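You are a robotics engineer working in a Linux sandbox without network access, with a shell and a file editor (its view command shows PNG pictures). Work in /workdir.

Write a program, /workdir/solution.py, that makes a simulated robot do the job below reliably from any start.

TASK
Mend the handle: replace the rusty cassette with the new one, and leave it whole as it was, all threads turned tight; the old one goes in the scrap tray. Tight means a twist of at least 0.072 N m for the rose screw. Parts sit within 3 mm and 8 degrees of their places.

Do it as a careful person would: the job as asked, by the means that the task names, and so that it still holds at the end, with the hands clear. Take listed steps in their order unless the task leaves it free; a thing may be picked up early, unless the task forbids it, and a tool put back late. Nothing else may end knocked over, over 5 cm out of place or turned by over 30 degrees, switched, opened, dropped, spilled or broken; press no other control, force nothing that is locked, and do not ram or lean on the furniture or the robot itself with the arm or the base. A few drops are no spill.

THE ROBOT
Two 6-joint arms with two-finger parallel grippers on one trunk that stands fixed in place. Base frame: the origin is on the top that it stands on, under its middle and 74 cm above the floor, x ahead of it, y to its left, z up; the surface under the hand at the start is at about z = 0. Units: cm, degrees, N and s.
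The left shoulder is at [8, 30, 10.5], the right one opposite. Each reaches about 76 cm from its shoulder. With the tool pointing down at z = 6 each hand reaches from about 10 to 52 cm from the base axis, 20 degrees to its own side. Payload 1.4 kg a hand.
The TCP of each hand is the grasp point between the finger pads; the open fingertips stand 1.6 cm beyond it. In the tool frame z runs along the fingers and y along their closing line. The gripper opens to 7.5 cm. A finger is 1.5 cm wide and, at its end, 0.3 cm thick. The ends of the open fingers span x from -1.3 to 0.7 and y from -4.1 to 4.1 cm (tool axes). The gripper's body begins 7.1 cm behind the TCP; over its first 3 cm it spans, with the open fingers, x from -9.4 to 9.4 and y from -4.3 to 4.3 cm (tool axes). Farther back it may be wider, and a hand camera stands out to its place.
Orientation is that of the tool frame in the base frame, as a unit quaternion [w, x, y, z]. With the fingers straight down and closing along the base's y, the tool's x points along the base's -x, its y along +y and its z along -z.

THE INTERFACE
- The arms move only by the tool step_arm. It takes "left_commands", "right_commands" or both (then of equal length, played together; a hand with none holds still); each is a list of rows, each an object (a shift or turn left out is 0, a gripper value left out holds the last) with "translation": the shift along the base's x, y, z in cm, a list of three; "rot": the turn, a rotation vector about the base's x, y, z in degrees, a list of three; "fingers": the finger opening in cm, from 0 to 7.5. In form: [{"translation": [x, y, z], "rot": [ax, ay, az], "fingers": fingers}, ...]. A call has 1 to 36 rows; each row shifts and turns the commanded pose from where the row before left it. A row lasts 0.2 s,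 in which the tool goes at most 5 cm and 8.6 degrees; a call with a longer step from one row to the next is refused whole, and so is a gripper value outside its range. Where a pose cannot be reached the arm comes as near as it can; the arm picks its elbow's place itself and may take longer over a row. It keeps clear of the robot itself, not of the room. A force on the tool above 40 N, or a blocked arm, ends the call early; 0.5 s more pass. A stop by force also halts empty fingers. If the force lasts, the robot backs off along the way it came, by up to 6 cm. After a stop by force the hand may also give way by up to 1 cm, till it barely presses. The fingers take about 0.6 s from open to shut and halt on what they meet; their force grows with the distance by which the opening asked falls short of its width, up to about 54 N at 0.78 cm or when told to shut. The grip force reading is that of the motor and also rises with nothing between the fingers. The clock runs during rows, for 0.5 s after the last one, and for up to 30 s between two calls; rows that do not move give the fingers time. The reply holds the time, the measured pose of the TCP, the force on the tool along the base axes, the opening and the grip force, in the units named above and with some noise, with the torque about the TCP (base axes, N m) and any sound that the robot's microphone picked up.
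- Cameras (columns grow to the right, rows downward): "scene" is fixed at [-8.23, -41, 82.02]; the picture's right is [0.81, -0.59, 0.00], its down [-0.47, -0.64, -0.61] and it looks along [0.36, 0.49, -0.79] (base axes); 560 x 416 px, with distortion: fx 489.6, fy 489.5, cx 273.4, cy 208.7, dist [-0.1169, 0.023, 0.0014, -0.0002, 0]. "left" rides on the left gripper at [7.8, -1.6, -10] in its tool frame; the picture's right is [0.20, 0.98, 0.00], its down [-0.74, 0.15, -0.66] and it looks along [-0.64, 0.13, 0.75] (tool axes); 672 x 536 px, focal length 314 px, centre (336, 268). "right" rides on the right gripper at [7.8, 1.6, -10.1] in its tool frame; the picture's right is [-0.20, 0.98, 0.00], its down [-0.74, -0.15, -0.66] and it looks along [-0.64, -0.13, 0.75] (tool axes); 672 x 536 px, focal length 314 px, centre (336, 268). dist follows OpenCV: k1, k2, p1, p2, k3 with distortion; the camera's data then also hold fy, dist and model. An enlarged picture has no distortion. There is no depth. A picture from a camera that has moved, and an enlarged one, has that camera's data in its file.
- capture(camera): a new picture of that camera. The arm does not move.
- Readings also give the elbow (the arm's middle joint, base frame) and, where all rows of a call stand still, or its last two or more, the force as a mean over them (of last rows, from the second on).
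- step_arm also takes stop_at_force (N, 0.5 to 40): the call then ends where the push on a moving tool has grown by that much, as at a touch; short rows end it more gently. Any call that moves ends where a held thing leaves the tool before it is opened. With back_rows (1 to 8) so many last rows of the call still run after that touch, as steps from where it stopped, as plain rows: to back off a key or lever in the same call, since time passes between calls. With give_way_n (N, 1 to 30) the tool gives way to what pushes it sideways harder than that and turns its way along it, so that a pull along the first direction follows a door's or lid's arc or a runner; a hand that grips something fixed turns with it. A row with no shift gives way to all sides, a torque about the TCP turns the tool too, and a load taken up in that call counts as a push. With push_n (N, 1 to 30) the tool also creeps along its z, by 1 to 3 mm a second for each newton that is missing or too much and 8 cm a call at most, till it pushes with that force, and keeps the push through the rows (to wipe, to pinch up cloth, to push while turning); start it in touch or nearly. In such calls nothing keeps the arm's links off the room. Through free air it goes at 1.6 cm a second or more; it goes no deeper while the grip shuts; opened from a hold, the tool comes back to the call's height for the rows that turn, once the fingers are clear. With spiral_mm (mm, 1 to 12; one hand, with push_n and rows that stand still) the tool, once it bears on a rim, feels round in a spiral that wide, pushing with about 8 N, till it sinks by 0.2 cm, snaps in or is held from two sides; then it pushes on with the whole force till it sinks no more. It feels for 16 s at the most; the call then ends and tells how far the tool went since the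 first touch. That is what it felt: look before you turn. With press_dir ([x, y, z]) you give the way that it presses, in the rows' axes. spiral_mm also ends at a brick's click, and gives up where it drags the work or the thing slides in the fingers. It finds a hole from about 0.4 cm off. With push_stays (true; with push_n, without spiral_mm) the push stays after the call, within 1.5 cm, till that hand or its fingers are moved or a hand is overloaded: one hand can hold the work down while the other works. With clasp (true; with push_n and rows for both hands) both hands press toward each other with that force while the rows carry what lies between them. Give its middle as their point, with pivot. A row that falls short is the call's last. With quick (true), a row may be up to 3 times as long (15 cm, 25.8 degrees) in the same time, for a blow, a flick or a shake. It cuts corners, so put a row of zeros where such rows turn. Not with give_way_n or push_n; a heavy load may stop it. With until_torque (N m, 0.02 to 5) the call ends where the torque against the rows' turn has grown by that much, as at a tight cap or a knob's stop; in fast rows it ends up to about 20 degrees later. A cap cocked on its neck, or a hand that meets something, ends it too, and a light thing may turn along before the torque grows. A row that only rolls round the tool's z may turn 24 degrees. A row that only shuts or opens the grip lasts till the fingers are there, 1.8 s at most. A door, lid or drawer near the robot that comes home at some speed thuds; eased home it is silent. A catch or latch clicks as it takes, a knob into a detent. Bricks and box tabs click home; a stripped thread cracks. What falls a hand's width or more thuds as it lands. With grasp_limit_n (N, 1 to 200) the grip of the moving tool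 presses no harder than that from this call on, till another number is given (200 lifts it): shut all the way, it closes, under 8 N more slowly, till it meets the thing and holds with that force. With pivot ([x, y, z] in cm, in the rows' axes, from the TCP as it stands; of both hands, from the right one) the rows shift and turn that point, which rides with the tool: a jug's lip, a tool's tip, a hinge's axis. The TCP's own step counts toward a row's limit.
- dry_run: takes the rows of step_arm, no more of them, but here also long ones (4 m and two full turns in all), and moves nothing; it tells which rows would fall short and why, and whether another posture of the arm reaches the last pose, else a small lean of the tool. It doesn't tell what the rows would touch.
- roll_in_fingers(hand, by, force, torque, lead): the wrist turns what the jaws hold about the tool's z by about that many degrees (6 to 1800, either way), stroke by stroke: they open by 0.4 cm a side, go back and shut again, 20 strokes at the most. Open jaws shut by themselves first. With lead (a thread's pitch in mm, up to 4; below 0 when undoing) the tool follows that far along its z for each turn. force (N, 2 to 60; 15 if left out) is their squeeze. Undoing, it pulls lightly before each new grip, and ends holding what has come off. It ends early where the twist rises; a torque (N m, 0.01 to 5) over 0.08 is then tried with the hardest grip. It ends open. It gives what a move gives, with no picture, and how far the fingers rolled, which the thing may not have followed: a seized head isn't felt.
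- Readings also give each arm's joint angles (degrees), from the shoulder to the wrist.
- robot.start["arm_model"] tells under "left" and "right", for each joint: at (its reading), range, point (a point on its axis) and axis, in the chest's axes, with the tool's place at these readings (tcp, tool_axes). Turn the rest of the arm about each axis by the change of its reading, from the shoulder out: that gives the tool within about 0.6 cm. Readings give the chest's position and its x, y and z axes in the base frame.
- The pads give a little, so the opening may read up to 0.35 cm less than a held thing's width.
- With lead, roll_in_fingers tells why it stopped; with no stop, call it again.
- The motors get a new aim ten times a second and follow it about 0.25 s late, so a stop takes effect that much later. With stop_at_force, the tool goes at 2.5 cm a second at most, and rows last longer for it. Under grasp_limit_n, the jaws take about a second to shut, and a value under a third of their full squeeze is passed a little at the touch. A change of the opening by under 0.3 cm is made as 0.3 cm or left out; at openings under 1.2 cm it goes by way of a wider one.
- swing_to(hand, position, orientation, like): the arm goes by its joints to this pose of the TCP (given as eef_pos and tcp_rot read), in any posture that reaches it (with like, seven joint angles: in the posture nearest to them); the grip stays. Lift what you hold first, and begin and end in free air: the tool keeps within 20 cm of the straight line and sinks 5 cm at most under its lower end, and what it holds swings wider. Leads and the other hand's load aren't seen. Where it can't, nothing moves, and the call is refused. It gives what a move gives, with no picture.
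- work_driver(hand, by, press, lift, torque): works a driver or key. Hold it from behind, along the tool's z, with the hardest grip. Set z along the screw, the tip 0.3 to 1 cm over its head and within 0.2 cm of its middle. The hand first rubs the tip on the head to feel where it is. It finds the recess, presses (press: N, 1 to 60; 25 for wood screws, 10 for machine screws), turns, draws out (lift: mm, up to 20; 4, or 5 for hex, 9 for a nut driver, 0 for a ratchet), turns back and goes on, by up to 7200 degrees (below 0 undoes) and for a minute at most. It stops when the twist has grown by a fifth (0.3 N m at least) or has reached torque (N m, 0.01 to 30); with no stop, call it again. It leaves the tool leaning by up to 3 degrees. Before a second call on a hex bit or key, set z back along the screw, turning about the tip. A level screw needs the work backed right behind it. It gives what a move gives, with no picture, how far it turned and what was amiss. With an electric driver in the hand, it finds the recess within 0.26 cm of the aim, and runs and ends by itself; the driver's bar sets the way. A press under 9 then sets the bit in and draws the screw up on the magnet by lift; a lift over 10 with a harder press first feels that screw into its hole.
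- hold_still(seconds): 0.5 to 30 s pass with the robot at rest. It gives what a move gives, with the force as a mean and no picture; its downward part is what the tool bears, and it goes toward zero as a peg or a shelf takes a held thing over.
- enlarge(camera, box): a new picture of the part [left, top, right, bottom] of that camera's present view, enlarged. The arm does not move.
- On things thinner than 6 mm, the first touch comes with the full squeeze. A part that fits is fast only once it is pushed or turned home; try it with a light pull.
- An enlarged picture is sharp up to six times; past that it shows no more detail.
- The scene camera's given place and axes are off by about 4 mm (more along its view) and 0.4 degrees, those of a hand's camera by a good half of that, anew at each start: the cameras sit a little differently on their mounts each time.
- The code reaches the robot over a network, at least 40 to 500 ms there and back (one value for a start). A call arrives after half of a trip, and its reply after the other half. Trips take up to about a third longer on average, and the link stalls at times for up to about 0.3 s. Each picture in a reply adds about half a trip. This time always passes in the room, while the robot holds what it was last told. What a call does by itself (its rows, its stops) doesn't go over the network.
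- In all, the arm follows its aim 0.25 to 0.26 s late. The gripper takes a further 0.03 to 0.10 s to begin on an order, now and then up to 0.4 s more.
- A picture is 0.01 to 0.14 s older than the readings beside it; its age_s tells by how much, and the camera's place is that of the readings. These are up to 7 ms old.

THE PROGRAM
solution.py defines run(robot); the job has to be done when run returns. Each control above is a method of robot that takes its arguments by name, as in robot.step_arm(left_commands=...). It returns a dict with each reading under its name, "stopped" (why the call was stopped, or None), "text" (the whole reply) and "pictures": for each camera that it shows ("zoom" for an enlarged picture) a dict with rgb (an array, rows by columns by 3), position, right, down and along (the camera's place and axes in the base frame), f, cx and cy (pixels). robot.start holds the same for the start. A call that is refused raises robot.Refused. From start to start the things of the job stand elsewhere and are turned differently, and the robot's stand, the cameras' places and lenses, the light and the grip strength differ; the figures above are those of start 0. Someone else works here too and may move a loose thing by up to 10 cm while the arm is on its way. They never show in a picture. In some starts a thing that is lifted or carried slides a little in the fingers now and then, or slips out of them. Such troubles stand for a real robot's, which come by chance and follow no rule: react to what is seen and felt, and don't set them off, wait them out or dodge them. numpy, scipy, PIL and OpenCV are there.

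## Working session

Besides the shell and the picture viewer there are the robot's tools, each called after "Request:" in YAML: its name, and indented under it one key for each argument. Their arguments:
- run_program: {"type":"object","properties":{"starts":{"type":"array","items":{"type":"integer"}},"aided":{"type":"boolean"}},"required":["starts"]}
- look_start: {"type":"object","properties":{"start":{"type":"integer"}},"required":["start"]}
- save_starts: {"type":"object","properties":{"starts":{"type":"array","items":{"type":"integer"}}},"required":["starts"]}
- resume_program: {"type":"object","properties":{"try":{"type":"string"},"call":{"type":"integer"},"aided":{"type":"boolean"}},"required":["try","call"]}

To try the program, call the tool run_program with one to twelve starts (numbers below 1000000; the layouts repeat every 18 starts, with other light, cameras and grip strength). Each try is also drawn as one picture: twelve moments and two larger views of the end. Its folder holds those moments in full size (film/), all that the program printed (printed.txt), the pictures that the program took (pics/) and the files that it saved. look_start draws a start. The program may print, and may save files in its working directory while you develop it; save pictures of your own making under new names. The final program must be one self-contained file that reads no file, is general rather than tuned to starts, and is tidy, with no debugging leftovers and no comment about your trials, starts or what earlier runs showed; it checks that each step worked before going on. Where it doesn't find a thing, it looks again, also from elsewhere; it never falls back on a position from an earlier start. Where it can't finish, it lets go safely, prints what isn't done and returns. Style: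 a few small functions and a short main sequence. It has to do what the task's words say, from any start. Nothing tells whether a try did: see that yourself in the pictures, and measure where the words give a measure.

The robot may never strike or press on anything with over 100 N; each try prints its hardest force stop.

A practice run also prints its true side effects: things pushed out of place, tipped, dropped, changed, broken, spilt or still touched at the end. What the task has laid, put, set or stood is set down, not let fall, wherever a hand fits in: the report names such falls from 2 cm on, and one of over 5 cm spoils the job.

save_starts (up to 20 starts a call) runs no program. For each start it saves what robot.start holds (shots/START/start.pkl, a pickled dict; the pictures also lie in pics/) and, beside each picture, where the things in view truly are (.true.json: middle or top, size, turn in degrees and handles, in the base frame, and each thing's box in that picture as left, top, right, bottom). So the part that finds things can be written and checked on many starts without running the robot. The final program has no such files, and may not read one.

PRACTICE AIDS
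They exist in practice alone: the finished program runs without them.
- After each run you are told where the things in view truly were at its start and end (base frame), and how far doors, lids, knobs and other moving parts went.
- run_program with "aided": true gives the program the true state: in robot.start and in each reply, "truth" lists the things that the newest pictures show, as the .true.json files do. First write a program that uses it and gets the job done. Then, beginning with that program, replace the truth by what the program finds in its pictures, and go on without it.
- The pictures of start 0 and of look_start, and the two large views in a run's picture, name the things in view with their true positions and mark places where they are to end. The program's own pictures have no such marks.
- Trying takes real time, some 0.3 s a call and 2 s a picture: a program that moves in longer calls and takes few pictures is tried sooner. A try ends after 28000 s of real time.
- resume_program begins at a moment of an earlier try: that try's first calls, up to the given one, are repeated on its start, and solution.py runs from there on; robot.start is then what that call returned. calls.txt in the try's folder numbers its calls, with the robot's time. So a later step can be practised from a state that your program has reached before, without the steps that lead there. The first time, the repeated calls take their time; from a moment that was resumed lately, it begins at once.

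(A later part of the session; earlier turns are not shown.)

```bash
cd /workdir; cat src/3_hand.py; cat src/1_geo.py
```

```text
# ---------------------------------------------------------------- the arms

JOINTS = [0, 1, 3, 4, 5, 6]
SPARE = [2, 2, 2, 2, 2, 6]  # kept from the joints' ends
# How far the readings may be off: joints, camera mount, base, sag and wrist, which last, and the
# play of the tool's pose, which changes with the posture.
DOUBT = np.r_[1, .7, 1.2, 3, 3, 4, [.17] * 3, [.2] * 3, 1.5, 1.5, .7, .5, [.3] * 3, [.06] * 3, [.2] * 3]
MOUNT, PLAY = slice(6, 12), slice(19, 25)
TRAVEL = 13.6               # at this height of the TCP, hand and load clear everything


class Hand:
    """One arm, which learns from its camera how far its readings are from the truth."""

    def __init__(self, robot, side):
        self.robot, self.side = robot, side
        model, chest = robot.start["arm_model"][side], np.array(robot.start["chest position"])
        self.axis, self.point, self.zero, self.range = (
            np.array(model[key])[JOINTS] for key in ("axis", "point", "at", "range"))
        self.point = self.point + chest
        axes = Rotation.from_matrix(np.transpose(model["tool_axes"])).as_matrix()
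        self.rest = pose(model["tcp"] + chest, axes)
        self.origin = np.zeros(3)
        self.error, self.cov, self.learnt_at = np.zeros(len(DOUBT)), np.diag(DOUBT ** 2), np.zeros(6)
        self.heard = ""
        self.take(robot.start)
        self.aim = self.read
        self.wide = self.view(robot.start["pictures"][side])

    def take(self, reply):
        w, x, y, z = reply[self.side + "_tcp_rot"]
        self.read = pose(reply[self.side + "_eef_pos"], Rotation.from_quat([x, y, z, w]).as_matrix())
        self.q = np.array(reply[self.side + "_joint angles"])[JOINTS]
        self.width = reply[self.side + "_grip_width"]
        self.force = np.array(reply.get(self.side + "_mean force", reply[self.side + "_force"]))
        self.twist = reply[self.side + "_moment"][2]
        self.heard += str(reply.get("heard", ""))
        self.stopped = reply.get("stopped")
        self.reply = reply  #DEV

    def chain(self, q):
        """The tool's pose at these joint angles, and each joint's axis and place."""
        T, axes, points = np.eye(4), [], []
        for axis, point, turn in zip(self.axis, self.point, q - self.zero):
            axes.append(T[:3, :3] @ axis)
            points.append(apply(T, point))
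            T = T @ about(point, axis * turn)
        return T @ self.rest, np.array(axes), np.array(points)

    def joints(self, read):
        """The joint angles for a pose, or None."""
        q, azimuth = self.zero.copy(), heading(read[:3, 3] - self.point[0])
        q[0], q[5] = azimuth * self.axis[0, 2], wrap(yaw_of(read) - azimuth) * self.axis[5, 2]
        for _ in range(12):
            T, axes, points = self.chain(q)
            miss = np.r_[read[:3, 3] - T[:3, 3], rotvec(read[:3, :3] @ T[:3, :3].T)]
            if abs(miss).max() < .01:
                return q
            J = np.r_[np.radians(np.cross(axes, T[:3, 3] - points)).T, axes.T]
            step = np.linalg.solve(J.T @ J + 1e-6 * np.eye(6), J.T @ miss)
            q = q + step * min(1, 25 / abs(step).max())
        return None

    def fading(self, q):
        keep = np.ones(len(DOUBT))
        keep[PLAY] = np.exp(-norm((q - self.learnt_at) * [1, 1, 1, 1, 1, .2]) / 15)
        return keep

    def true(self, read, q, error=None):
        """Where the tool truly is when it reads so."""
        e = self.error * self.fading(q) if error is None else error
        _, axes, points = self.chain(q)
        turns = e[:6].copy()
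        turns[1] += e[15] * (norm(points[3, :2] - points[0, :2]) / 35 - 1)
        T = pose(e[12:15] - self.origin)
        for axis, point, turn in zip(axes, points, turns):
            T = T @ about(point, axis * turn)
        T = T @ pose(e[16:19] @ [axes[4], np.cross(axes[5], axes[4]), axes[5]]) @ read
        return pose(T[:3, 3] + e[19:22], rot(e[22:25]) @ T[:3, :3])

    @property
    def tool(self):
        return self.true(self.read, self.q)

    @property
    def base(self):
        return self.point[0] - self.origin

    def order(self, goal):
        """The reading at which the tool truly is at the goal, and its joint angles or None."""
        read, q = pose(self.origin) @ goal, self.q
        for _ in range(2):
            read = read @ inv(self.true(read, q)) @ goal
            q = self.joints(read)
            if q is None:
                return read, None
        return read @ inv(self.true(read, q)) @ goal, q

    def reaches(self, goal):
        q = self.order(goal)[1]
        return q is not None and q[2] > 20 and np.all(np.minimum(q - self.range[:, 0], self.range[:, 1] - q) > SPARE)

    def effort(self, goal):
        """Grows with the reach and with the wrist's roll."""
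        out = goal[:2, 3] - self.base[:2]
        return norm(out) / 2 + abs(wrap(yaw_of(goal) - heading(out))) / 15

    def within_reach(self, goal):
        """The goal, leant outward as far as the arm needs that."""
        x, y = unit(goal[:2, 3] - self.base[:2])
        for lean in range(0, 46, 3):
            leant = about(goal[:3, 3], [lean * y, -lean * x, 0]) @ goal
            if self.reaches(leant):
                return leant
        raise Failed(f"the {self.side} hand cannot reach {goal[:3, 3].round(1)}")

    def hover(self, T, height):
        return self.within_reach(raised(T, height - T[2, 3]))

    # ---- moving

    def step(self, rows, **options):
        """Plays rows while the other hand holds its pose. Tells whether they ran to the end."""
        for i in range(0, len(rows), 36):
            commands = {side + "_commands": [{}] * len(rows[i:i + 36]) for side in ("left", "right")}
            commands[self.side + "_commands"] = rows[i:i + 36]
            reply = self.robot.step_arm(**commands, **options)
            self.take(reply)
            if self.stopped or "out of reach" in reply["text"]:
                print("   stop:", (reply["stopped"] or reply["text"].split("out of reach")[1].split("\n")[0])[:200 - 120 * bool(self.stopped)], self.tool[:3, 3])  #DEV
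                self.aim = self.read
                return False
        return True

    def rows(self, goals, speed=2.5, turn=8.4):
        """The rows that lead straight from goal to goal."""
        rows = []
        for goal in goals:
            read = self.order(goal)[0]
            rows += rows_between(self.aim, read, speed, turn)
            self.aim = read
        return rows

    def follow(self, goals, speed=2.5, **options):
        return self.step(self.rows(goals, speed) + [{}], **options)

    def travel(self, goal, fingers=None):
        """Up, across and down to the goal, leaning outward wherever the arm needs that."""
        goals = [self.within_reach(goal)]
        if norm((goal - self.tool)[:2, 3]) > 1.5 or abs(wrap(yaw_of(goal) - yaw_of(self.tool))) > 20:
            height = max(TRAVEL, goal[2, 3])
            a, b = (self.order(self.hover(T, height))[1] for T in (self.tool, goal))
            way = np.linspace(a, b, int(abs(b - a).max() / 24) + 2)
            goals = [self.hover(self.true(self.chain(q)[0], q), height) for q in way] + goals
        rows = self.rows(goals, 3)
        if fingers is not None:
            rows[len(rows) // 2]["fingers"] = fingers
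        if not self.step(rows + [{}]):
            raise Failed(f"the {self.side} hand was stopped on its way")

    def move(self, goal, **options):
        return self.follow([goal], **options)

    def settle(self, goal, within=.07):
        """In free air: takes out what the soft joints have left of the way to the goal."""
        read = self.order(goal)[0]
        rows = rows_between(self.aim, read)
        self.aim = read
        if norm(rows[0]["translation"]) > .03 or norm(rows[0]["rot"]) > .2:
            self.step(rows + [{}])
        for gain in (.9, .7, .6):
            shift, turn = read[:3, 3] - self.read[:3, 3], rotvec(read[:3, :3] @ self.read[:3, :3].T)
            if norm(shift) < within and norm(turn) < .7:
                break
            self.step(rows_between(pose(), nudge(gain * np.r_[shift, turn])) + [{}])

    def rise(self, height):
        self.move(self.hover(self.tool, max(height, self.tool[2, 3])), speed=.8)

    def stand_aside(self):
        """Folds the arm to its own side, where it is out of the other's way."""
        self.travel(flat(*self.base[:2], 0, 40 * np.sign(self.point[0, 1])) @ pose([24, 0, 15], down(0)), fingers=7.5)

    def grip(self, opening):
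        self.step([{"fingers": opening}, {}, {}])

    # ---- seeing

    def view(self, picture):
        view = View(picture)
        view.mount = inv(self.read) @ view.T
        view.T = self.camera(view)
        return view

    def camera(self, view):
        return self.tool @ view.mount @ nudge(self.error[MOUNT])

    def look(self):
        self.wide = self.view(self.robot.capture(camera=self.side)["pictures"][self.side])
        return self.wide

    def zoom(self, points, margin):
        """An enlarged picture of the points and so many cm round them."""
        wide, points = self.wide, np.reshape(points, (-1, 3))
        wide.T = self.camera(wide)
        pixels = np.clip(wide.project(points), 0, wide.size)
        span = np.ptp(pixels, axis=0) + 2 * margin * wide.scale(points.mean(0))
        half = wide.size / 2 * np.clip(max(span / wide.size), 1 / 6, .9)
        middle = np.clip((pixels.min(0) + pixels.max(0)) / 2, half, wide.size - half)
        box = [int(round(edge)) for edge in np.r_[middle - half, middle + half]]
        return self.view(self.robot.enlarge(camera=self.side, box=box)["pictures"]["zoom"])

    def learn(self, view, misfit):
        """Kalman update of the arm's errors by misfit(tool, camera), unless that is implausible."""
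        keep = self.fading(self.q)
        root = np.linalg.cholesky(self.cov * np.outer(keep, keep) + np.diag(DOUBT ** 2 * (1 - keep ** 2) + 1e-10))

        def residuals(z):
            error = self.error * keep + root @ z
            tool = self.true(self.read, self.q, error)
            return np.r_[misfit(tool, tool @ view.mount @ nudge(error[MOUNT])), z]

        fit = least_squares(residuals, np.zeros(len(DOUBT)), method="lm", ftol=1e-3)
        self.cost = fit.cost  #DEV
        if fit.cost > 14:
            return False
        self.error, self.learnt_at = self.error * keep + root @ fit.x, self.q
        self.cov = root @ inv(fit.jac.T @ fit.jac) @ root.T
        view.T = self.camera(view)
        return True

    def sight_door(self, first=False):
        """Corrects the arm's errors by the door's edges. Tells whether enough of them were seen."""
        view = self.look()
        before = self.tool  #DEV
        if first:
            view.T = inv(match_door(view, grid(*[np.arange(-5, 5, .5)] * 2, [0], [-8, -4, 0, 4, 8]))) @ view.T
        edges = door_edges(view, 24 if first else 10)
        for kept in [edges] + [edges[:i] + edges[i + 1:] for i in range(len(edges))]:
            if len(kept) >= (3 if first else 2) and self.learn(view, lambda _, camera: edge_misfit(camera, kept)):
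                print("   door", self.side, len(kept), "of", len(edges), round(self.cost, 1), self.tool[:3, 3] - before[:3, 3], rotvec(self.tool[:3, :3] @ before[:3, :3].T))  #DEV
                return True
        print("   door NOT SEEN", self.side, len(edges)); dump("nodoor", self, view)  #DEV
        return False

    def turn_to(self, goal):
        """Under a sideways load, which the readings do not show: turns the tool as the goal, by the door's edges."""
        view, tool = self.look(), self.tool
        edges = door_edges(view, 10)

        def residuals(x):
            camera = pose(x[:3]) @ about(tool[:3, 3], x[3:]) @ view.T
            return np.r_[edge_misfit(camera, edges) if edges else [], x / [.1, .1, .1, .4, .4, .4]]

        fit = least_squares(residuals, np.zeros(6), loss="soft_l1")
        turn = rotvec(goal[:3, :3] @ tool[:3, :3].T) - fit.x[3:]
        print("   turn", len(edges), round(fit.cost, 1), "read", (tool - goal)[:3, 3], "bend", fit.x, "turn", turn, self.force); dump("turn", self, view, goal=goal); self.turn = turn  #DEV
        self.step(rows_between(pose(), nudge(np.r_[0, 0, 0, turn])))

    def sight_tip(self, side):
        """Corrects the camera's place on the hand by one fingertip."""
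        corner = np.array([.57, side * (self.width / 2 + .15), TIP])
        view = self.zoom(apply(self.tool, corner), 0)
        pixel = fingertip(view)
        dump("tip", self, view)  #DEV
        return pixel is not None and self.learn(
            view, lambda tool, camera: (view.project(apply(tool, corner), camera) - pixel) / 2.5)


def rows_between(a, b, longest=4.5, widest=8.4):
    shift, turn = b[:3, 3] - a[:3, 3], rotvec(b[:3, :3] @ a[:3, :3].T)
    count = int(max(norm(shift) / longest, norm(turn) / widest)) + 1
    return [{"translation": (shift / count).tolist(), "rot": (turn / count).tolist()} for _ in range(count)]


"""Replace the rusty spring cassette of a door handle.

Lever and cover are pulled off, the screws are undone with the fingertips and travel in the rose
plate, the cassettes are swapped, and all is put back. Units are cm, degrees and N. Poses are 4x4
matrices in the door's frame: the base's axes, with the origin on the table under the spindle.
"""
from contextlib import suppress
from dataclasses import dataclass
from itertools import chain, groupby, islice

import cv2
import numpy as np
from numpy.linalg import inv, norm
from scipy import ndimage
from scipy.optimize import least_squares
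from scipy.spatial.transform import Rotation

DOOR_TOP, PLATE_TOP, SPINDLE_TOP = 3.5, 5.3, 8.5
DOOR = np.array([[-7, -6, DOOR_TOP], [7, -6, DOOR_TOP], [7, 15, DOOR_TOP], [-7, 15, DOOR_TOP]])
SCREWS = (1.8, -1.8)        # their places along y
PITCH, THREAD = .08, 6.6    # a screw's rise a turn, and its turns from tight to loose
TIGHT_TOP, LOOSE_TOP = 5.7, 6.2   # the height of a screw's top
TIP = 1.6                   # from the TCP to the fingertips
TIGHT = 0.072               # N m


class Failed(Exception):
    """A step did not work."""


class Stuck(Failed):
    """A part does not come off."""


# ---------------------------------------------------------------- geometry

def rot(vector):
    return cv2.Rodrigues(np.radians(np.asarray(vector, float)))[0]


def rotvec(R):
    return np.degrees(cv2.Rodrigues(R)[0].ravel())


def pose(p=(0, 0, 0), R=np.eye(3)):
    T = np.eye(4)
    T[:3, :3], T[:3, 3] = R, p
    return T


def flat(x, y, z, yaw=0):
    return pose([x, y, z], rot([0, 0, yaw]))


def nudge(x):
    return pose(x[:3], rot(x[3:6]))


def about(point, vector):
    R = rot(vector)
    return pose(point - R @ point, R)


def raised(T, dz):
    return pose([0, 0, dz]) @ T


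def down(yaw, lean=0):
    """Fingers down, the camera looking toward yaw, and the fingers leaning that way."""
    return rot([0, 0, yaw]) @ rot([0, -lean, 0]) @ np.diag([-1.0, 1, -1])


def apply(T, points):
    return np.asarray(points, float) @ T[:3, :3].T + T[:3, 3]


def unit(v):
    return v / np.maximum(norm(v, axis=-1, keepdims=True), 1e-9)


def wrap(angle, period=360):
    return (angle + period / 2) % period - period / 2


def heading(v):
    return np.degrees(np.arctan2(v[1], v[0]))


def yaw_of(T):
    return heading(T[:, 1]) - 90


def tilt_of(T):
    return np.degrees(np.arccos(np.clip(T[2, 2], -1, 1)))


def grid(*axes):
    return np.stack(np.meshgrid(*axes, indexing="ij"), -1).reshape(-1, len(axes))


def outside(points, x0, x1, y0, y1):
    """How far the points lie outside a rectangle, seen from above."""
    x, y = points[..., 0], points[..., 1]
    return np.hypot(x - np.clip(x, x0, x1), y - np.clip(y, y0, y1))
```

```bash
cd /workdir; sed -n 128,300p src/4_job.py
```

```text
            hand.grip(7.5)
            seen, tips = 0, [side for side in (1, -1) if not hand.sight_tip(side)]
            for turn, short in ((0, 4), (45, 2), (-45, 2), (20, 8), (-20, 0), (0, 10)):
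                self.look_at([0, 4.5], turn, short)
                seen += hand.sight_door(first=not seen)
                tips = [side for side in tips if not hand.sight_tip(side)]
                if seen >= 3 and not tips:
                    break
            print("   tips left", tips, hand.error[MOUNT])  #DEV
            if not seen:
                raise Failed(f"the {hand.side} hand does not see the door")

    def close_look(self, part, guesses, reach=1, turn=10):
        """The part's pose near one of the guesses by an enlarged picture, or None."""
        view = self.hand.zoom(apply(guesses[0], np.concatenate(part.bodies)), reach + .3)
        found = part.measure(view, guesses, reach, turn)
        report(self, part, view, guesses[0], found)  #DEV
        return found if found is not None and found[2, 3] > min(T[2, 3] for T in guesses) - .8 else None

    def spot(self, part):
        """Looks for the part from where the hand is. Tells whether it was found."""
        view, known = self.hand.look(), part.T is not None
        report(self, part, view, None, None)  #DEV
        guesses = part.likely(view, resting(part, self.origin, yaw_of(part.T) if known else 0))
        if known:
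            guesses = [T for T in (part.T, *part.mounted()[:1]) if view.shows(view.project(T[:3, 3]))] + guesses
        for T in guesses:
            T = self.close_look(part, [T], 1.2, 44 if part is self.plate else 90)
            if T is not None and not any(norm((other.T - T)[:3, 3]) < .5 for other in self.others(part)):
                part.T = T
                return True
        return False

    def find(self, part):
        """Looks for the part where it was or seems to be, then all over the table."""
        scene = View(self.robot.capture(camera="scene")["pictures"]["scene"])
        scene.T = pose(-self.origin) @ scene.T
        hints = [T[:2, 3] for T in (part.T, *part.likely(scene, resting(part, self.origin))[:1]) if T is not None]
        table = grid([16, 28, 40], np.arange(-40, 40, 14)) - self.origin[:2]
        for point in hints + sorted(table, key=lambda point: norm(point - (hints + [0])[0])):
            self.use_nearest(point)
            self.look_at(point)
            self.hand.sight_door()
            if self.spot(part):
                return
        raise Failed(f"the {part.name} cannot be found")

    def locate(self, part):
        T = self.close_look(part, [part.T])
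        if T is None:
            raise Failed("it is not where it was")
        part.T = T

    def see_held(self, part):
        """Notes how the part truly sits in the fingers."""
        T = self.close_look(part, [self.hand.tool @ slip @ self.held for slip in SLIPS])
        if T is not None:
            self.held = inv(self.hand.tool) @ T

    # ---- planning

    def others(self, part):
        return [other for other in self.parts if other is not part and other.T is not None]

    def solids(self, part):
        """What stands in the way of a hand that moves the part."""
        pole = (pose(-self.origin), 0, 0, 0, 0, 5.5, 99)
        walls = [] if self.tray.T is None else [(self.tray.T, *box, .1, self.tray.height) for box in (
            (-6, 6, 5, 5), (-6, 6, -5, -5), (6, 6, -5, 5), (-6, -6, -5, 5))]
        return FIXED + [pole] + walls + [other.solid() for other in self.others(part)]

    def parking(self, part):
        """The free places on the door at which the part can be left."""
        if part is self.lever:
            places = spots([(-5.6, -7.6), (5.6, -7.6)], .8, [0])
        elif part is self.plate:
            places = corners()
        else:
            places = spots([(4, 7), (-4, 7), (0, 11.8)], DOOR_TOP, range(0, 360, 30))
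        body = part.band(-9, 0, .4)
        for room in (5, 2, 0):  # for the hand that takes the new cassette
            solids = [(other.T, *other.box, other.radius + room * (other is self.new), 99)
                      for other in self.others(part) if not on_spindle(other.T)]
            if free := [place for place in places if clear(apply(place, body), solids, .5)]:
                return free
        raise Failed("there is no room for it")

    def cost(self, hand, tool):
        """The effort of a pose of the tool, which is more where it was tried in vain."""
        return hand.effort(tool) + 6 * sum(norm((tool - tried)[:3, 3]) < 1 and norm(tool[:, 0] - tried[:, 0]) < .4
                                           for tried in self.tried)

    def usable(self, hand, part, T, G, spare=1):
        """Whether the hand, with the grasp G, can take the part up from T or leave it there."""
        tool = T @ G
        farther = pose(spare * np.r_[unit(tool[:2, 3] - hand.base[:2]), 0]) @ tool
        lift = TRAVEL - tool[2, 3] if part is self.plate else way_out(T)
        return (clear(apply(tool, hand_points(2 * part.radius + PLAY_OPEN)), self.solids(part), .3 * spare)
                and hand.reaches(tool) and hand.reaches(raised(farther, lift)))

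    def plans(self, part, T, places):
        """The hands and grasps that can take a part from T to one of the places, the easiest first."""
        for lean in (0, 7, 14, 21):
            ways = [(hand, grasp(part, yaw, lean)) for hand in self.hands for yaw in part.yaws]
            for hand, G in sorted(ways, key=lambda way: self.cost(way[0], T @ way[1]) + min(
                    way[0].effort(place @ way[1]) for place in places)):
                if self.usable(hand, part, T, G) and any(self.usable(hand, part, place, G) for place in places):
                    yield hand, G

    def stops(self, part, places):
        """The places, and then spots on the door from which a new grip takes the part to one of them."""
        yield places
        for spot in self.parking(part):
            if next(self.plans(part, spot, places), None):
                yield [spot]

    def choose_grasp(self, part, places):
        for goals in self.stops(part, places):
            for way in self.plans(part, part.T, goals):
                return way
        raise Failed("no hand can take it where it has to go")

    def choose_place(self, part, places):
        G = inv(self.held)
        for goals in chain(self.stops(part, places), [self.parking(part)]):
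            for place in sorted(goals, key=lambda place: self.cost(self.hand, place @ G)):
                if self.usable(self.hand, part, place, G, spare=0):
                    return place
        raise Failed("the hand cannot put it down anywhere")

    # ---- moving parts

    def bring(self, part, places):
        """Takes the part to one of the places(), through whatever happens to it on the way."""
        self.load, self.tried, laid = part, [], False
        for _ in range(10):
            try:
                if self.held is None:
                    if (laid or not part.snaps) and any(near(part.T, place, part.period) for place in places()):
                        return
                    self.pick(part, places())
                if self.held is not None:
                    laid = False
                    self.put(part, self.choose_place(part, places()))
                    laid = True
            except Failed as trouble:
                print(f"The {part.name}: {trouble}.")
                self.recover(part)
                if isinstance(trouble, Stuck) and part is self.plate:
                    for y in SCREWS:
                        self.undo(y, 2)
        raise Failed(f"the {part.name} could not be moved")

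    def park(self, part):
        self.bring(part, lambda: self.parking(part))

    def mount(self, part):
        self.bring(part, part.mounted)

    def scrap(self, part):
        self.bring(part, lambda: [self.tray.T @ spot for spot in spots([(0, 0)], .4)])

    def holds(self, part):
        return self.held is not None and abs(self.hand.width - 2 * part.radius) < .5

    def recover(self, part):
        """Comes straight up, and looks for the part unless it is still in the fingers."""
        hand = self.hand
        hand.step([{}] * 4)
        if not self.holds(part):
            self.held = None
            hand.grip(min(7.5, 2 * part.radius + PLAY_OPEN))
        hand.rise(11)
```

```bash
cd /workdir; cat src/2_shape.py; cat src/dev.py src/dev_end.py
```

```text
# ---------------------------------------------------------------- shapes

def ring(radius, z, y=0, count=48):
    a = np.arange(count) * 2 * np.pi / count
    return np.c_[radius * np.cos(a), y + radius * np.sin(a), z + 0 * a]


def drum(*profile):
    return np.concatenate([ring(radius, z) for radius, z in profile])


def square(side, z):
    return apply(flat(0, 0, z, 45), ring(side / 2 ** .5, 0, count=4))


def bar(half, bottom, top, length, bevel):
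    return np.r_[grid([-half, half], [0, length - bevel], [bottom + bevel, top - bevel]),
                 grid([bevel - half, half - bevel], [0, length - bevel], [bottom, top]),
                 grid([bevel - half, half - bevel], [length], [bottom + bevel, top - bevel])]


def along(loops, step=.1):
    """Points at even steps along closed lines, and the line's direction at each."""
    points, directions = [], []
    for loop in loops:
        sides = np.roll(loop, -1, 0) - loop
        ends = np.cumsum(norm(sides, axis=1))
        at = np.arange(step / 2, ends[-1], step)
        side = np.searchsorted(ends, at)
        directions.append(unit(sides[side]))
        points.append(loop[side] + sides[side] - (ends[side] - at)[:, None] * directions[-1])
    return np.concatenate(points), np.concatenate(directions)


def outline(view, T, bodies):
    """The outline of convex bodies at T as the view shows it, in their own frame."""
    pixels = [view.project(apply(T, body)).astype(np.float32) for body in bodies]
    hulls = [cv2.convexHull(each, returnPoints=False).ravel() for each in pixels]
    parts = []
    for body, hull in zip(bodies, hulls):
        points, directions = along([body[hull]])
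        free = [all(cv2.pointPolygonTest(each[other], tuple(pixel), True) < 1 for each, other in zip(pixels, hulls))
                for pixel in view.project(apply(T, points))]
        parts.append((points[free], directions[free]))
    return tuple(map(np.concatenate, zip(*parts)))


def slopes(view, sigma):
    """The colours' gradients as complex numbers, in units of the picture's grain."""
    down_, right = np.gradient(view.blurred(sigma), axis=(0, 1))
    slope = right + 1j * down_
    return slope / (3 * np.median(norm(slope[::4, ::4], axis=-1)) + .003)


def sample_complex(image, pixels):
    return sample(image.real, pixels) + 1j * sample(image.imag, pixels)


def normals(view, points, directions):
    return unit(view.project(points + .01 * directions) - view.project(points)) @ [1j, -1]


def on_edges(view, T, lines, places, blur):
    """For each of the places in the frame T, how well the lines run along edges there, up to 1."""
    slope = slopes(view, 1.5)
    field = ndimage.gaussian_filter((slope ** 2).sum(-1) / (norm(slope, axis=-1) ** 2 + 1), blur)
    points, ahead = (apply(T, placed(each, places)) for each in (lines[0], lines[0] + lines[1]))
    pixels = view.project(points)
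    score = (sample_complex(field, pixels) / normals(view, points, ahead - points) ** 2).real
    return (score * view.shows(pixels)).mean(1)


def peaks(places, score, apart, least):
    """Up to three of the places that score best and lie apart, as poses."""
    for _ in range(3):
        if score.max() > least:
            best = places[score.argmax()]
            peaks.score = score.max()  #DEV
            yield flat(*best)
            score = np.where(norm(places[:, :2] - best[:2], axis=1) < apart, -1, score)


def matches(view, T, lines, places, blur, least=-1):
    """The poses near T at which the lines run best along edges."""
    score = on_edges(view, T, lines, places, blur * view.scale(T[:3, 3]))
    return (T @ place for place in peaks(places, score, .25, least))


def nearest_edges(view, slope, points, directions, reach):
    """For each point of a line: whether an edge runs near it, its pixel, and the way to its brighter side."""
    normal, offsets = normals(view, points, directions), np.arange(-reach - 1, reach + 2)
    across = np.c_[normal.real, normal.imag]
    pixels = view.project(points)[:, None] + offsets[:, None] * across[:, None]
    turned = sample_complex(slope, pixels) / normal[:, None, None]
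    strength, sideways = norm(turned.real, axis=-1), norm(turned.imag, axis=-1)
    crests = ((strength >= np.roll(strength, 1, 1)) & (strength >= np.roll(strength, -1, 1)) & (strength > .7)
              & (sideways < .5 * strength) & (abs(offsets) <= reach) & view.shows(pixels))
    each, peak = np.arange(len(points)), np.argmax(crests * np.log1p(strength) / (1 + (offsets / reach) ** 2), 1)
    before, at, after = (strength[each, peak + i] for i in (-1, 0, 1))
    shift = np.clip((before - after) / 2 / np.minimum(before - 2 * at + after, -1e-6), -1, 1)
    brighter = np.sign(turned.real[each, peak].sum(-1))
    return crests[each, peak], pixels[each, peak] + shift[:, None] * across, brighter[:, None] * across


def fit_edges(view, T, lines_at, doubt):
    """Fits a pose near T, and how far light bleeds over edges. Gives it and the share of the lines seen."""
    slope, x, doubt = slopes(view, 1.2), np.zeros(7), np.r_[doubt, 1]
    for reach in (8, 5, 3, 2):
        now = T @ nudge(x)
        points, directions = lines_at(now)
        seen, edge, across = nearest_edges(view, slope, apply(now, points), directions @ now[:3, :3].T, reach)

        def misfit(x):
            return ((view.project(apply(T @ nudge(x), points)) - edge) * across).sum(1)[seen] - x[6]

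        for _ in range(2):
            weight = 1 / (1 + (3 * misfit(x) / reach) ** 2)
            x = least_squares(lambda x: np.r_[weight * misfit(x) / 2.5, x / doubt], x, method="lm", ftol=1e-3).x
    fit_edges.x = x  #DEV
    return T @ nudge(x), np.sum(abs(misfit(x)) < 1.5) / len(points)


@dataclass(eq=False)
class Part:
    """A thing whose frame T lies at the middle of its underside, and has no yaw when it is mounted."""
    name: str
    colours: tuple          # the least and most logarithms of red and blue over green, and of green over the picture's
    radius: float
    height: float
    seat: float = 0         # the height of its underside when mounted
    tip: float = 0          # the fingertips' height over its underside when it is held
    box: tuple = (0, 0, 0, 0)   # seen from above, it reaches its radius beyond this rectangle
    bodies: tuple = ()      # convex clouds of points
    marks: tuple = ()       # closed lines on its top
    period: int = 180       # it is the same after this turn
    turns: tuple = (0,)     # the yaws at which it is sought
    yaws: tuple = tuple(range(-180, 180, 15))   # from where it can be gripped
    snaps: bool = False     # it is a push fit
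    T: np.ndarray = None

    def mounted(self):
        return [flat(0, 0, self.seat, yaw) for yaw in range(0, 360, self.period)]

    def solid(self):
        return (self.T, *self.box, self.radius, self.T[2, 3] + max(self.height, 1.7))

    def band(self, low, high, step):
        """Points at its top's height that lie between low and high beyond its outline."""
        x0, x1, y0, y1 = np.add(self.box, np.array([-1, 1, -1, 1]) * (self.radius + high))
        points = grid(*(np.linspace(a, b, int((b - a) / step) + 2) for a, b in ((x0, x1), (y0, y1))), [self.height])
        beyond = outside(points, *self.box) - self.radius
        return points[(beyond >= low) & (beyond <= high + .01)]

    def lines(self, view, T, marks=None):
        lines = [outline(view, T, self.bodies)] + [along([mark]) for mark in self.marks[:marks]]
        return tuple(map(np.concatenate, zip(*lines)))

    def fits(self, view, T, reach, turn, count):
        """So many poses, at most reach and turn from T, that fit its edges, each with the share that it explains."""
        shifts, doubt = np.linspace(-reach, reach, 2 * int(reach / .12) + 1), np.array([.5, .5, .4, 4, 4, 6])
        lines = [each[::3] for each in self.lines(view, T, marks=1 if turn > 15 else None)]
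        places = grid(shifts, shifts, [0], range(-12, 13, 2) if any(self.box) else [0])
        for T in islice(matches(view, T, lines, places, .08), count):
            if self.marks:  # the first is round, and the others tell its yaw
                T, share = fit_edges(view, T, lambda T: self.lines(view, T, marks=1), doubt * [1, 1, 1, 1, 1, .01])
            if self.marks[1:]:
                T = next(matches(view, T, along(self.marks[1:]), grid([0], [0], [0], range(-turn, turn + 1, 2)), .03))
            if len(self.marks) != 1:
                T, share = fit_edges(view, T, lambda T: self.lines(view, T), doubt)
            yield T, share

    def measure(self, view, guesses, reach, turn):
        """Its pose by its edges, near one of the guesses, or None."""
        best, most = None, .45
        for T, share in chain.from_iterable(self.fits(view, T, reach, turn, 1 if i else 3) for i, T in enumerate(guesses)):
            if share > most + .02:
                best, most = T, share
            if most > .8:
                break
        self.share = most  #DEV
        return best

    def alike(self, view):
        """How like the part's colour each pixel is, up to 1."""
        image = view.blurred(.8)
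        colours = np.dstack([image[..., [0, 2]] - image[..., 1:2], image[..., 1] - np.percentile(image[..., 1], 60)])
        return np.exp(-norm((colours - np.clip(colours, *self.colours)) / [.1, .1, .2], axis=-1) ** 2).astype(np.float32)

    def likely(self, view, places):
        """The places at which the picture looks like the part, the best first."""
        alike, step = self.alike(view), 1.6 if self.box[0] else .8
        places = places[view.shows(view.project(places[:, :3])) & (unit(view.T[:3, 3] - places[:, :3])[:, 2] > .55)]
        within = mean_at(view, alike, self.band(-9, -.3, step), places, .3) if len(places) else np.zeros(0)
        places, within = places[within > .4], within[within > .4]
        if not len(places):
            return []
        score = within - mean_at(view, alike, self.band(.8, 1.9, step), places, .1)
        if not any(self.box):
            score += on_edges(view, np.eye(4), along([ring(self.radius, self.height)], .4), places, 2)
        return list(peaks(places, score, 2, .35))


class Tray(Part):
    def mounted(self):
        return []

    def measure(self, view, guesses, reach, turn):
        """Its pose by the ground over which its colour is seen both at the floor and at the rim, or None."""
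        ground = grid(*[np.arange(-10, 10, .2)] * 2, [0], [0]) + [*guesses[0][:2, 3], 0, 0]
        covered = mean_at(view, self.alike(view), grid([0], [0], [0, self.height]), ground, 0) > .75
        covered = ndimage.binary_opening(covered.reshape(100, 100), iterations=2).ravel()
        if covered.sum() < 1200:
            return None
        centre, sides, yaw = cv2.minAreaRect(ground[covered, :2].astype(np.float32))
        self.share = sides  #DEV
        if abs(np.sort(sides) - [10, 12]).max() < 2.5:
            return flat(*centre, 0, yaw + 90 * (sides[1] > sides[0]))


def screw_head(view, T):
    """Where in the frame T the top of a screw's head is; not a number if none is seen."""
    found = T
    for x, y, step in ((1.8, .5, .025), (.04, .04, .008)):
        places = grid(np.arange(-x, x, step), np.arange(-y, y, step), [0], [0])
        found = next(matches(view, found, along([ring(.29, 0), ring(.36, 0)], .06), places, .015, .4), None)
        if found is None:
            return np.full(3, np.nan)
    return (inv(T) @ found)[:3, 3]


def handle_parts():
    brown = (.25, -1.5, -3), (.65, -.5, -1.05)
    cassette = dict(radius=2.44, height=1, seat=3.5, tip=.25, bodies=(drum((2.44, 0), (2.44, 1)),),
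                    marks=(ring(2.44, 1), square(.86, 1), *(ring(.3, 1, y) for y in SCREWS)))
    corners = grid([-5.3, 5.3], [-4.3, 4.3], [0])
    return [
        Part("lever", brown, 1, 4, 6.1, 2, (0, 0, 0, 10), period=360, turns=range(0, 360, 10), yaws=(-90, 90), snaps=True,
             bodies=(drum((1.2, 0), (1.2, .3)), drum((1, 0), (1, 3.88), (.85, 4.03)), bar(.85, 2.85, 3.82, 11, .2))),
        Part("cover", brown, 2.84, 2.6, 3.5, .9, period=360, snaps=True,
             bodies=(drum((2.83, 0), (2.85, 2.25), (2.7, 2.6)),), marks=(ring(.68, 2.6),)),
        Part("plate", ((-.1, -.2, -.8), (.15, .1, -.15)), 2.5, .8, 4.5, .3,
             yaws=(*range(-45, 46, 15), *range(135, 226, 15)),
             bodies=(drum((2.5, 0), (2.5, .8)),), marks=(ring(2.5, .8), square(.86, .8))),
        Part("rusty cassette", ((.5, -1.2, -1.5), (1, -.5, -.2)), **cassette),
        Part("new cassette", ((-2, .15, -1.5), (-.25, 1, .5)), **cassette),
        Tray("tray", ((.9, -1.3, -3), (2.5, .3, 1)), .7, 2.2, box=(-5.3, 5.3, -4.3, 4.3), turns=range(0, 180, 10),
             bodies=(np.concatenate([corner + drum((.7, 0), (.7, 2.2)) for corner in corners]),))]


def on_spindle(T):
    return norm(T[:2, 3]) < .6


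def resting(part, origin, yaw=0):
    """The places (x, y, z, yaw) on the table and the door at which a part may lie."""
    step = .8 if any(part.box) else .35
    places = grid(np.arange(4, 58, step), np.arange(-54, 46, step), [0], np.add(part.turns, yaw)) - np.r_[origin, 0]
    places[outside(places, -7, 7, -6, 15) == 0, 2] = DOOR_TOP
    return places


import pickle, copy, time
np.set_printoptions(precision=2, suppress=True, linewidth=200)
import builtins
def print(*a, **k):
    if "OFFLINE" in globals(): return builtins.print(*a, **k)
    with open("log.txt", "a") as f: builtins.print(*a, **k, file=f)
    if a and str(a[0]).startswith(("The ", "A screw", "Not done", "RESULT")): builtins.print(*a, **k)
DUMPS = [0]
TRUTH = {}
def dump(name, hand, view, **more):
    DUMPS[0] += 1
    v = dict(view.__dict__); v["log"] = cv2.imencode(".png", np.rint(np.exp(view.log) - 8).clip(0, 255).astype(np.uint8))[1]
    v = {k: x for k, x in v.items() if k in ("T", "f", "centre", "size", "log", "mount")}
    pickle.dump(dict(view=v, tool=hand.tool, side=hand.side, width=hand.width, origin=hand.origin, error=hand.error, truth=TRUTH.get("now"), **more), open(f"d{DUMPS[0]:03d}_{name}.pkl", "wb"))
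class Spy:
    def __init__(s, robot): s.r = robot; s.start = pickle.load(open(f'/workdir/runs/{RESUME[0]}/start.pkl', 'rb')) if RESUME else robot.start; pickle.dump(dict(s.start), open('start.pkl', 'wb')); s.Refused = robot.Refused; s.n = 0; TRUTH["start"] = robot.start.get("truth")
    def __getattr__(s, name):
        def call(**k):
            r = getattr(s.r, name)(**k); s.n += 1
            if "truth" in r and r.get("pictures"): TRUTH["now"] = r["truth"]; TRUTH.setdefault("last", {t["name"]: t for t in TRUTH["start"] or []}).update({t["name"]: t for t in r["truth"]})
            if r.get("heard"): print("   HEARD", r["heard"], "at", r.get("time_s"))
            if "time_s" in r: TRUTH["t"] = r["time_s"]
            TRUTH["n"] = s.n
            return r
        return call
def true_things(word):
    return [(t["centre"], t["yaw"], t.get("tilt")) for t in TRUTH.get("now") or [] if word in t["name"] and "centre" in t]
STATE = {}
NAMES = {"lever": "door lever", "cover": "rose cover", "plate": "rose plate", "tray": "scrap tray"}
def spindle():
    c = [t for t in TRUTH["start"] if t["name"] == "rose cover"][0]["centre"]
    return np.array([c[0], c[1], 0])
def true_pose(name, truth=None):
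    for t in truth or TRUTH.get("now") or []:
        if t["name"] == NAMES.get(name, name) and "centre" in t:
            T = flat(*(np.r_[t["centre"][:2], t["foot_top_z"][0]] - spindle()), t["yaw"] + (0 if name == "tray" else 90))
            return T @ pose([0, -4.93, 0]) if name == "lever" else T
RESUME = None   # (run folder, step)
def _checkpoints():
    depth, count = [0], [0]
    def wrap_(f):
        def g(job, *a, **k):
            if depth[0]: return f(job, *a, **k)
            count[0] += 1
            if RESUME and count[0] == 1:
                wides = {h.side: h.wide for h in job.hands}
                s = pickle.load(open(f"/workdir/runs/{RESUME[0]}/step{RESUME[1]:02d}.pkl", "rb"))
                for h, d in zip(job.hands, s["hands"]): h.__dict__.update(d)
                for p, T in zip(job.parts + [job.tray], s["parts"]): p.T = T
                job.__dict__.update(s["job"]); job.hand = None if s["hand"] is None else job.hands[s["hand"]]
                TRUTH.update(s["truth"]); job.robot.n = TRUTH["n"]
                for h in job.hands: h.wide = wides[h.side]
            if RESUME and count[0] < RESUME[1]: return
            pickle.dump(dict(hands=[{k: v for k, v in h.__dict__.items() if k not in ("robot", "reply")} | {"wide": None} for h in job.hands], parts=[p.T for p in job.parts + [job.tray]], truth=TRUTH,
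                job={k: v for k, v in job.__dict__.items() if k in ("origin", "held")}, hand=None if job.hand is None else job.hands.index(job.hand)), open(f"step{count[0]:02d}.pkl", "wb"))
            print(f"=== STEP {count[0]} {getattr(f, 'n', f.__name__)} after call {TRUTH.get('n')} t {TRUTH.get('t')}")
            depth[0] += 1
            try: return f(job, *a, **k)
            finally: depth[0] -= 1
        return g
    for n in ("survey", "find", "bring", "undo", "tighten", "start_screws"): setattr(Job, n, wrap_(getattr(Job, n)))
def report(job, part, view, T, found):
    true = true_pose(part.name) if TRUTH.get("start") else None
    dump("wide" if T is None else "held" if job.held is not None and part is not job.tray else "locate", job.hand, view, part=part.name, T=T, found=found, true=true)
    if T is None: return
    show = lambda A: None if A is None else f"{A[:3, 3]} {yaw_of(A):.0f}"
    print("   see", part.name, show(T), "->", None if found is None else f"{(found - T)[:3, 3]} {rotvec(found[:3, :3] @ T[:3, :3].T).round(1)}", np.round(getattr(part, "share", 0), 2),
          "| err", None if found is None or true is None else f"{(found - true)[:3, 3].round(1)} {wrap(yaw_of(found) - yaw_of(true), part.period):.0f}", true_things(NAMES.get(part.name, part.name)) if found is None else "")
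def screws(hand, note, pic=False):
    if not TRUTH.get("start"): return
    hand.zoom([0, 0, 5.5], 3.5)
    S = spindle()
    print(f"{note:14s}", [((np.array(t["centre"]) - S).round(2).tolist(), t["tilt"], t["foot_top_z"][0]) + ((t["yaw"],) if "screw" not in t["name"] or pic else ()) for t in TRUTH["now"] if t["name"] in ("rose screw", "rose plate", "new cassette")], hand.force)
_checkpoints()
_run = run
def run(robot):
    try: _run(robot); print("RESULT ended", TRUTH["t"])
    except Failed as e: print("RESULT failed", e, TRUTH["t"])
    except Exception as e:
        import traceback
        print(traceback.format_exc()); print("RESULT CRASH", repr(e)[:100], TRUTH.get("t"))
```

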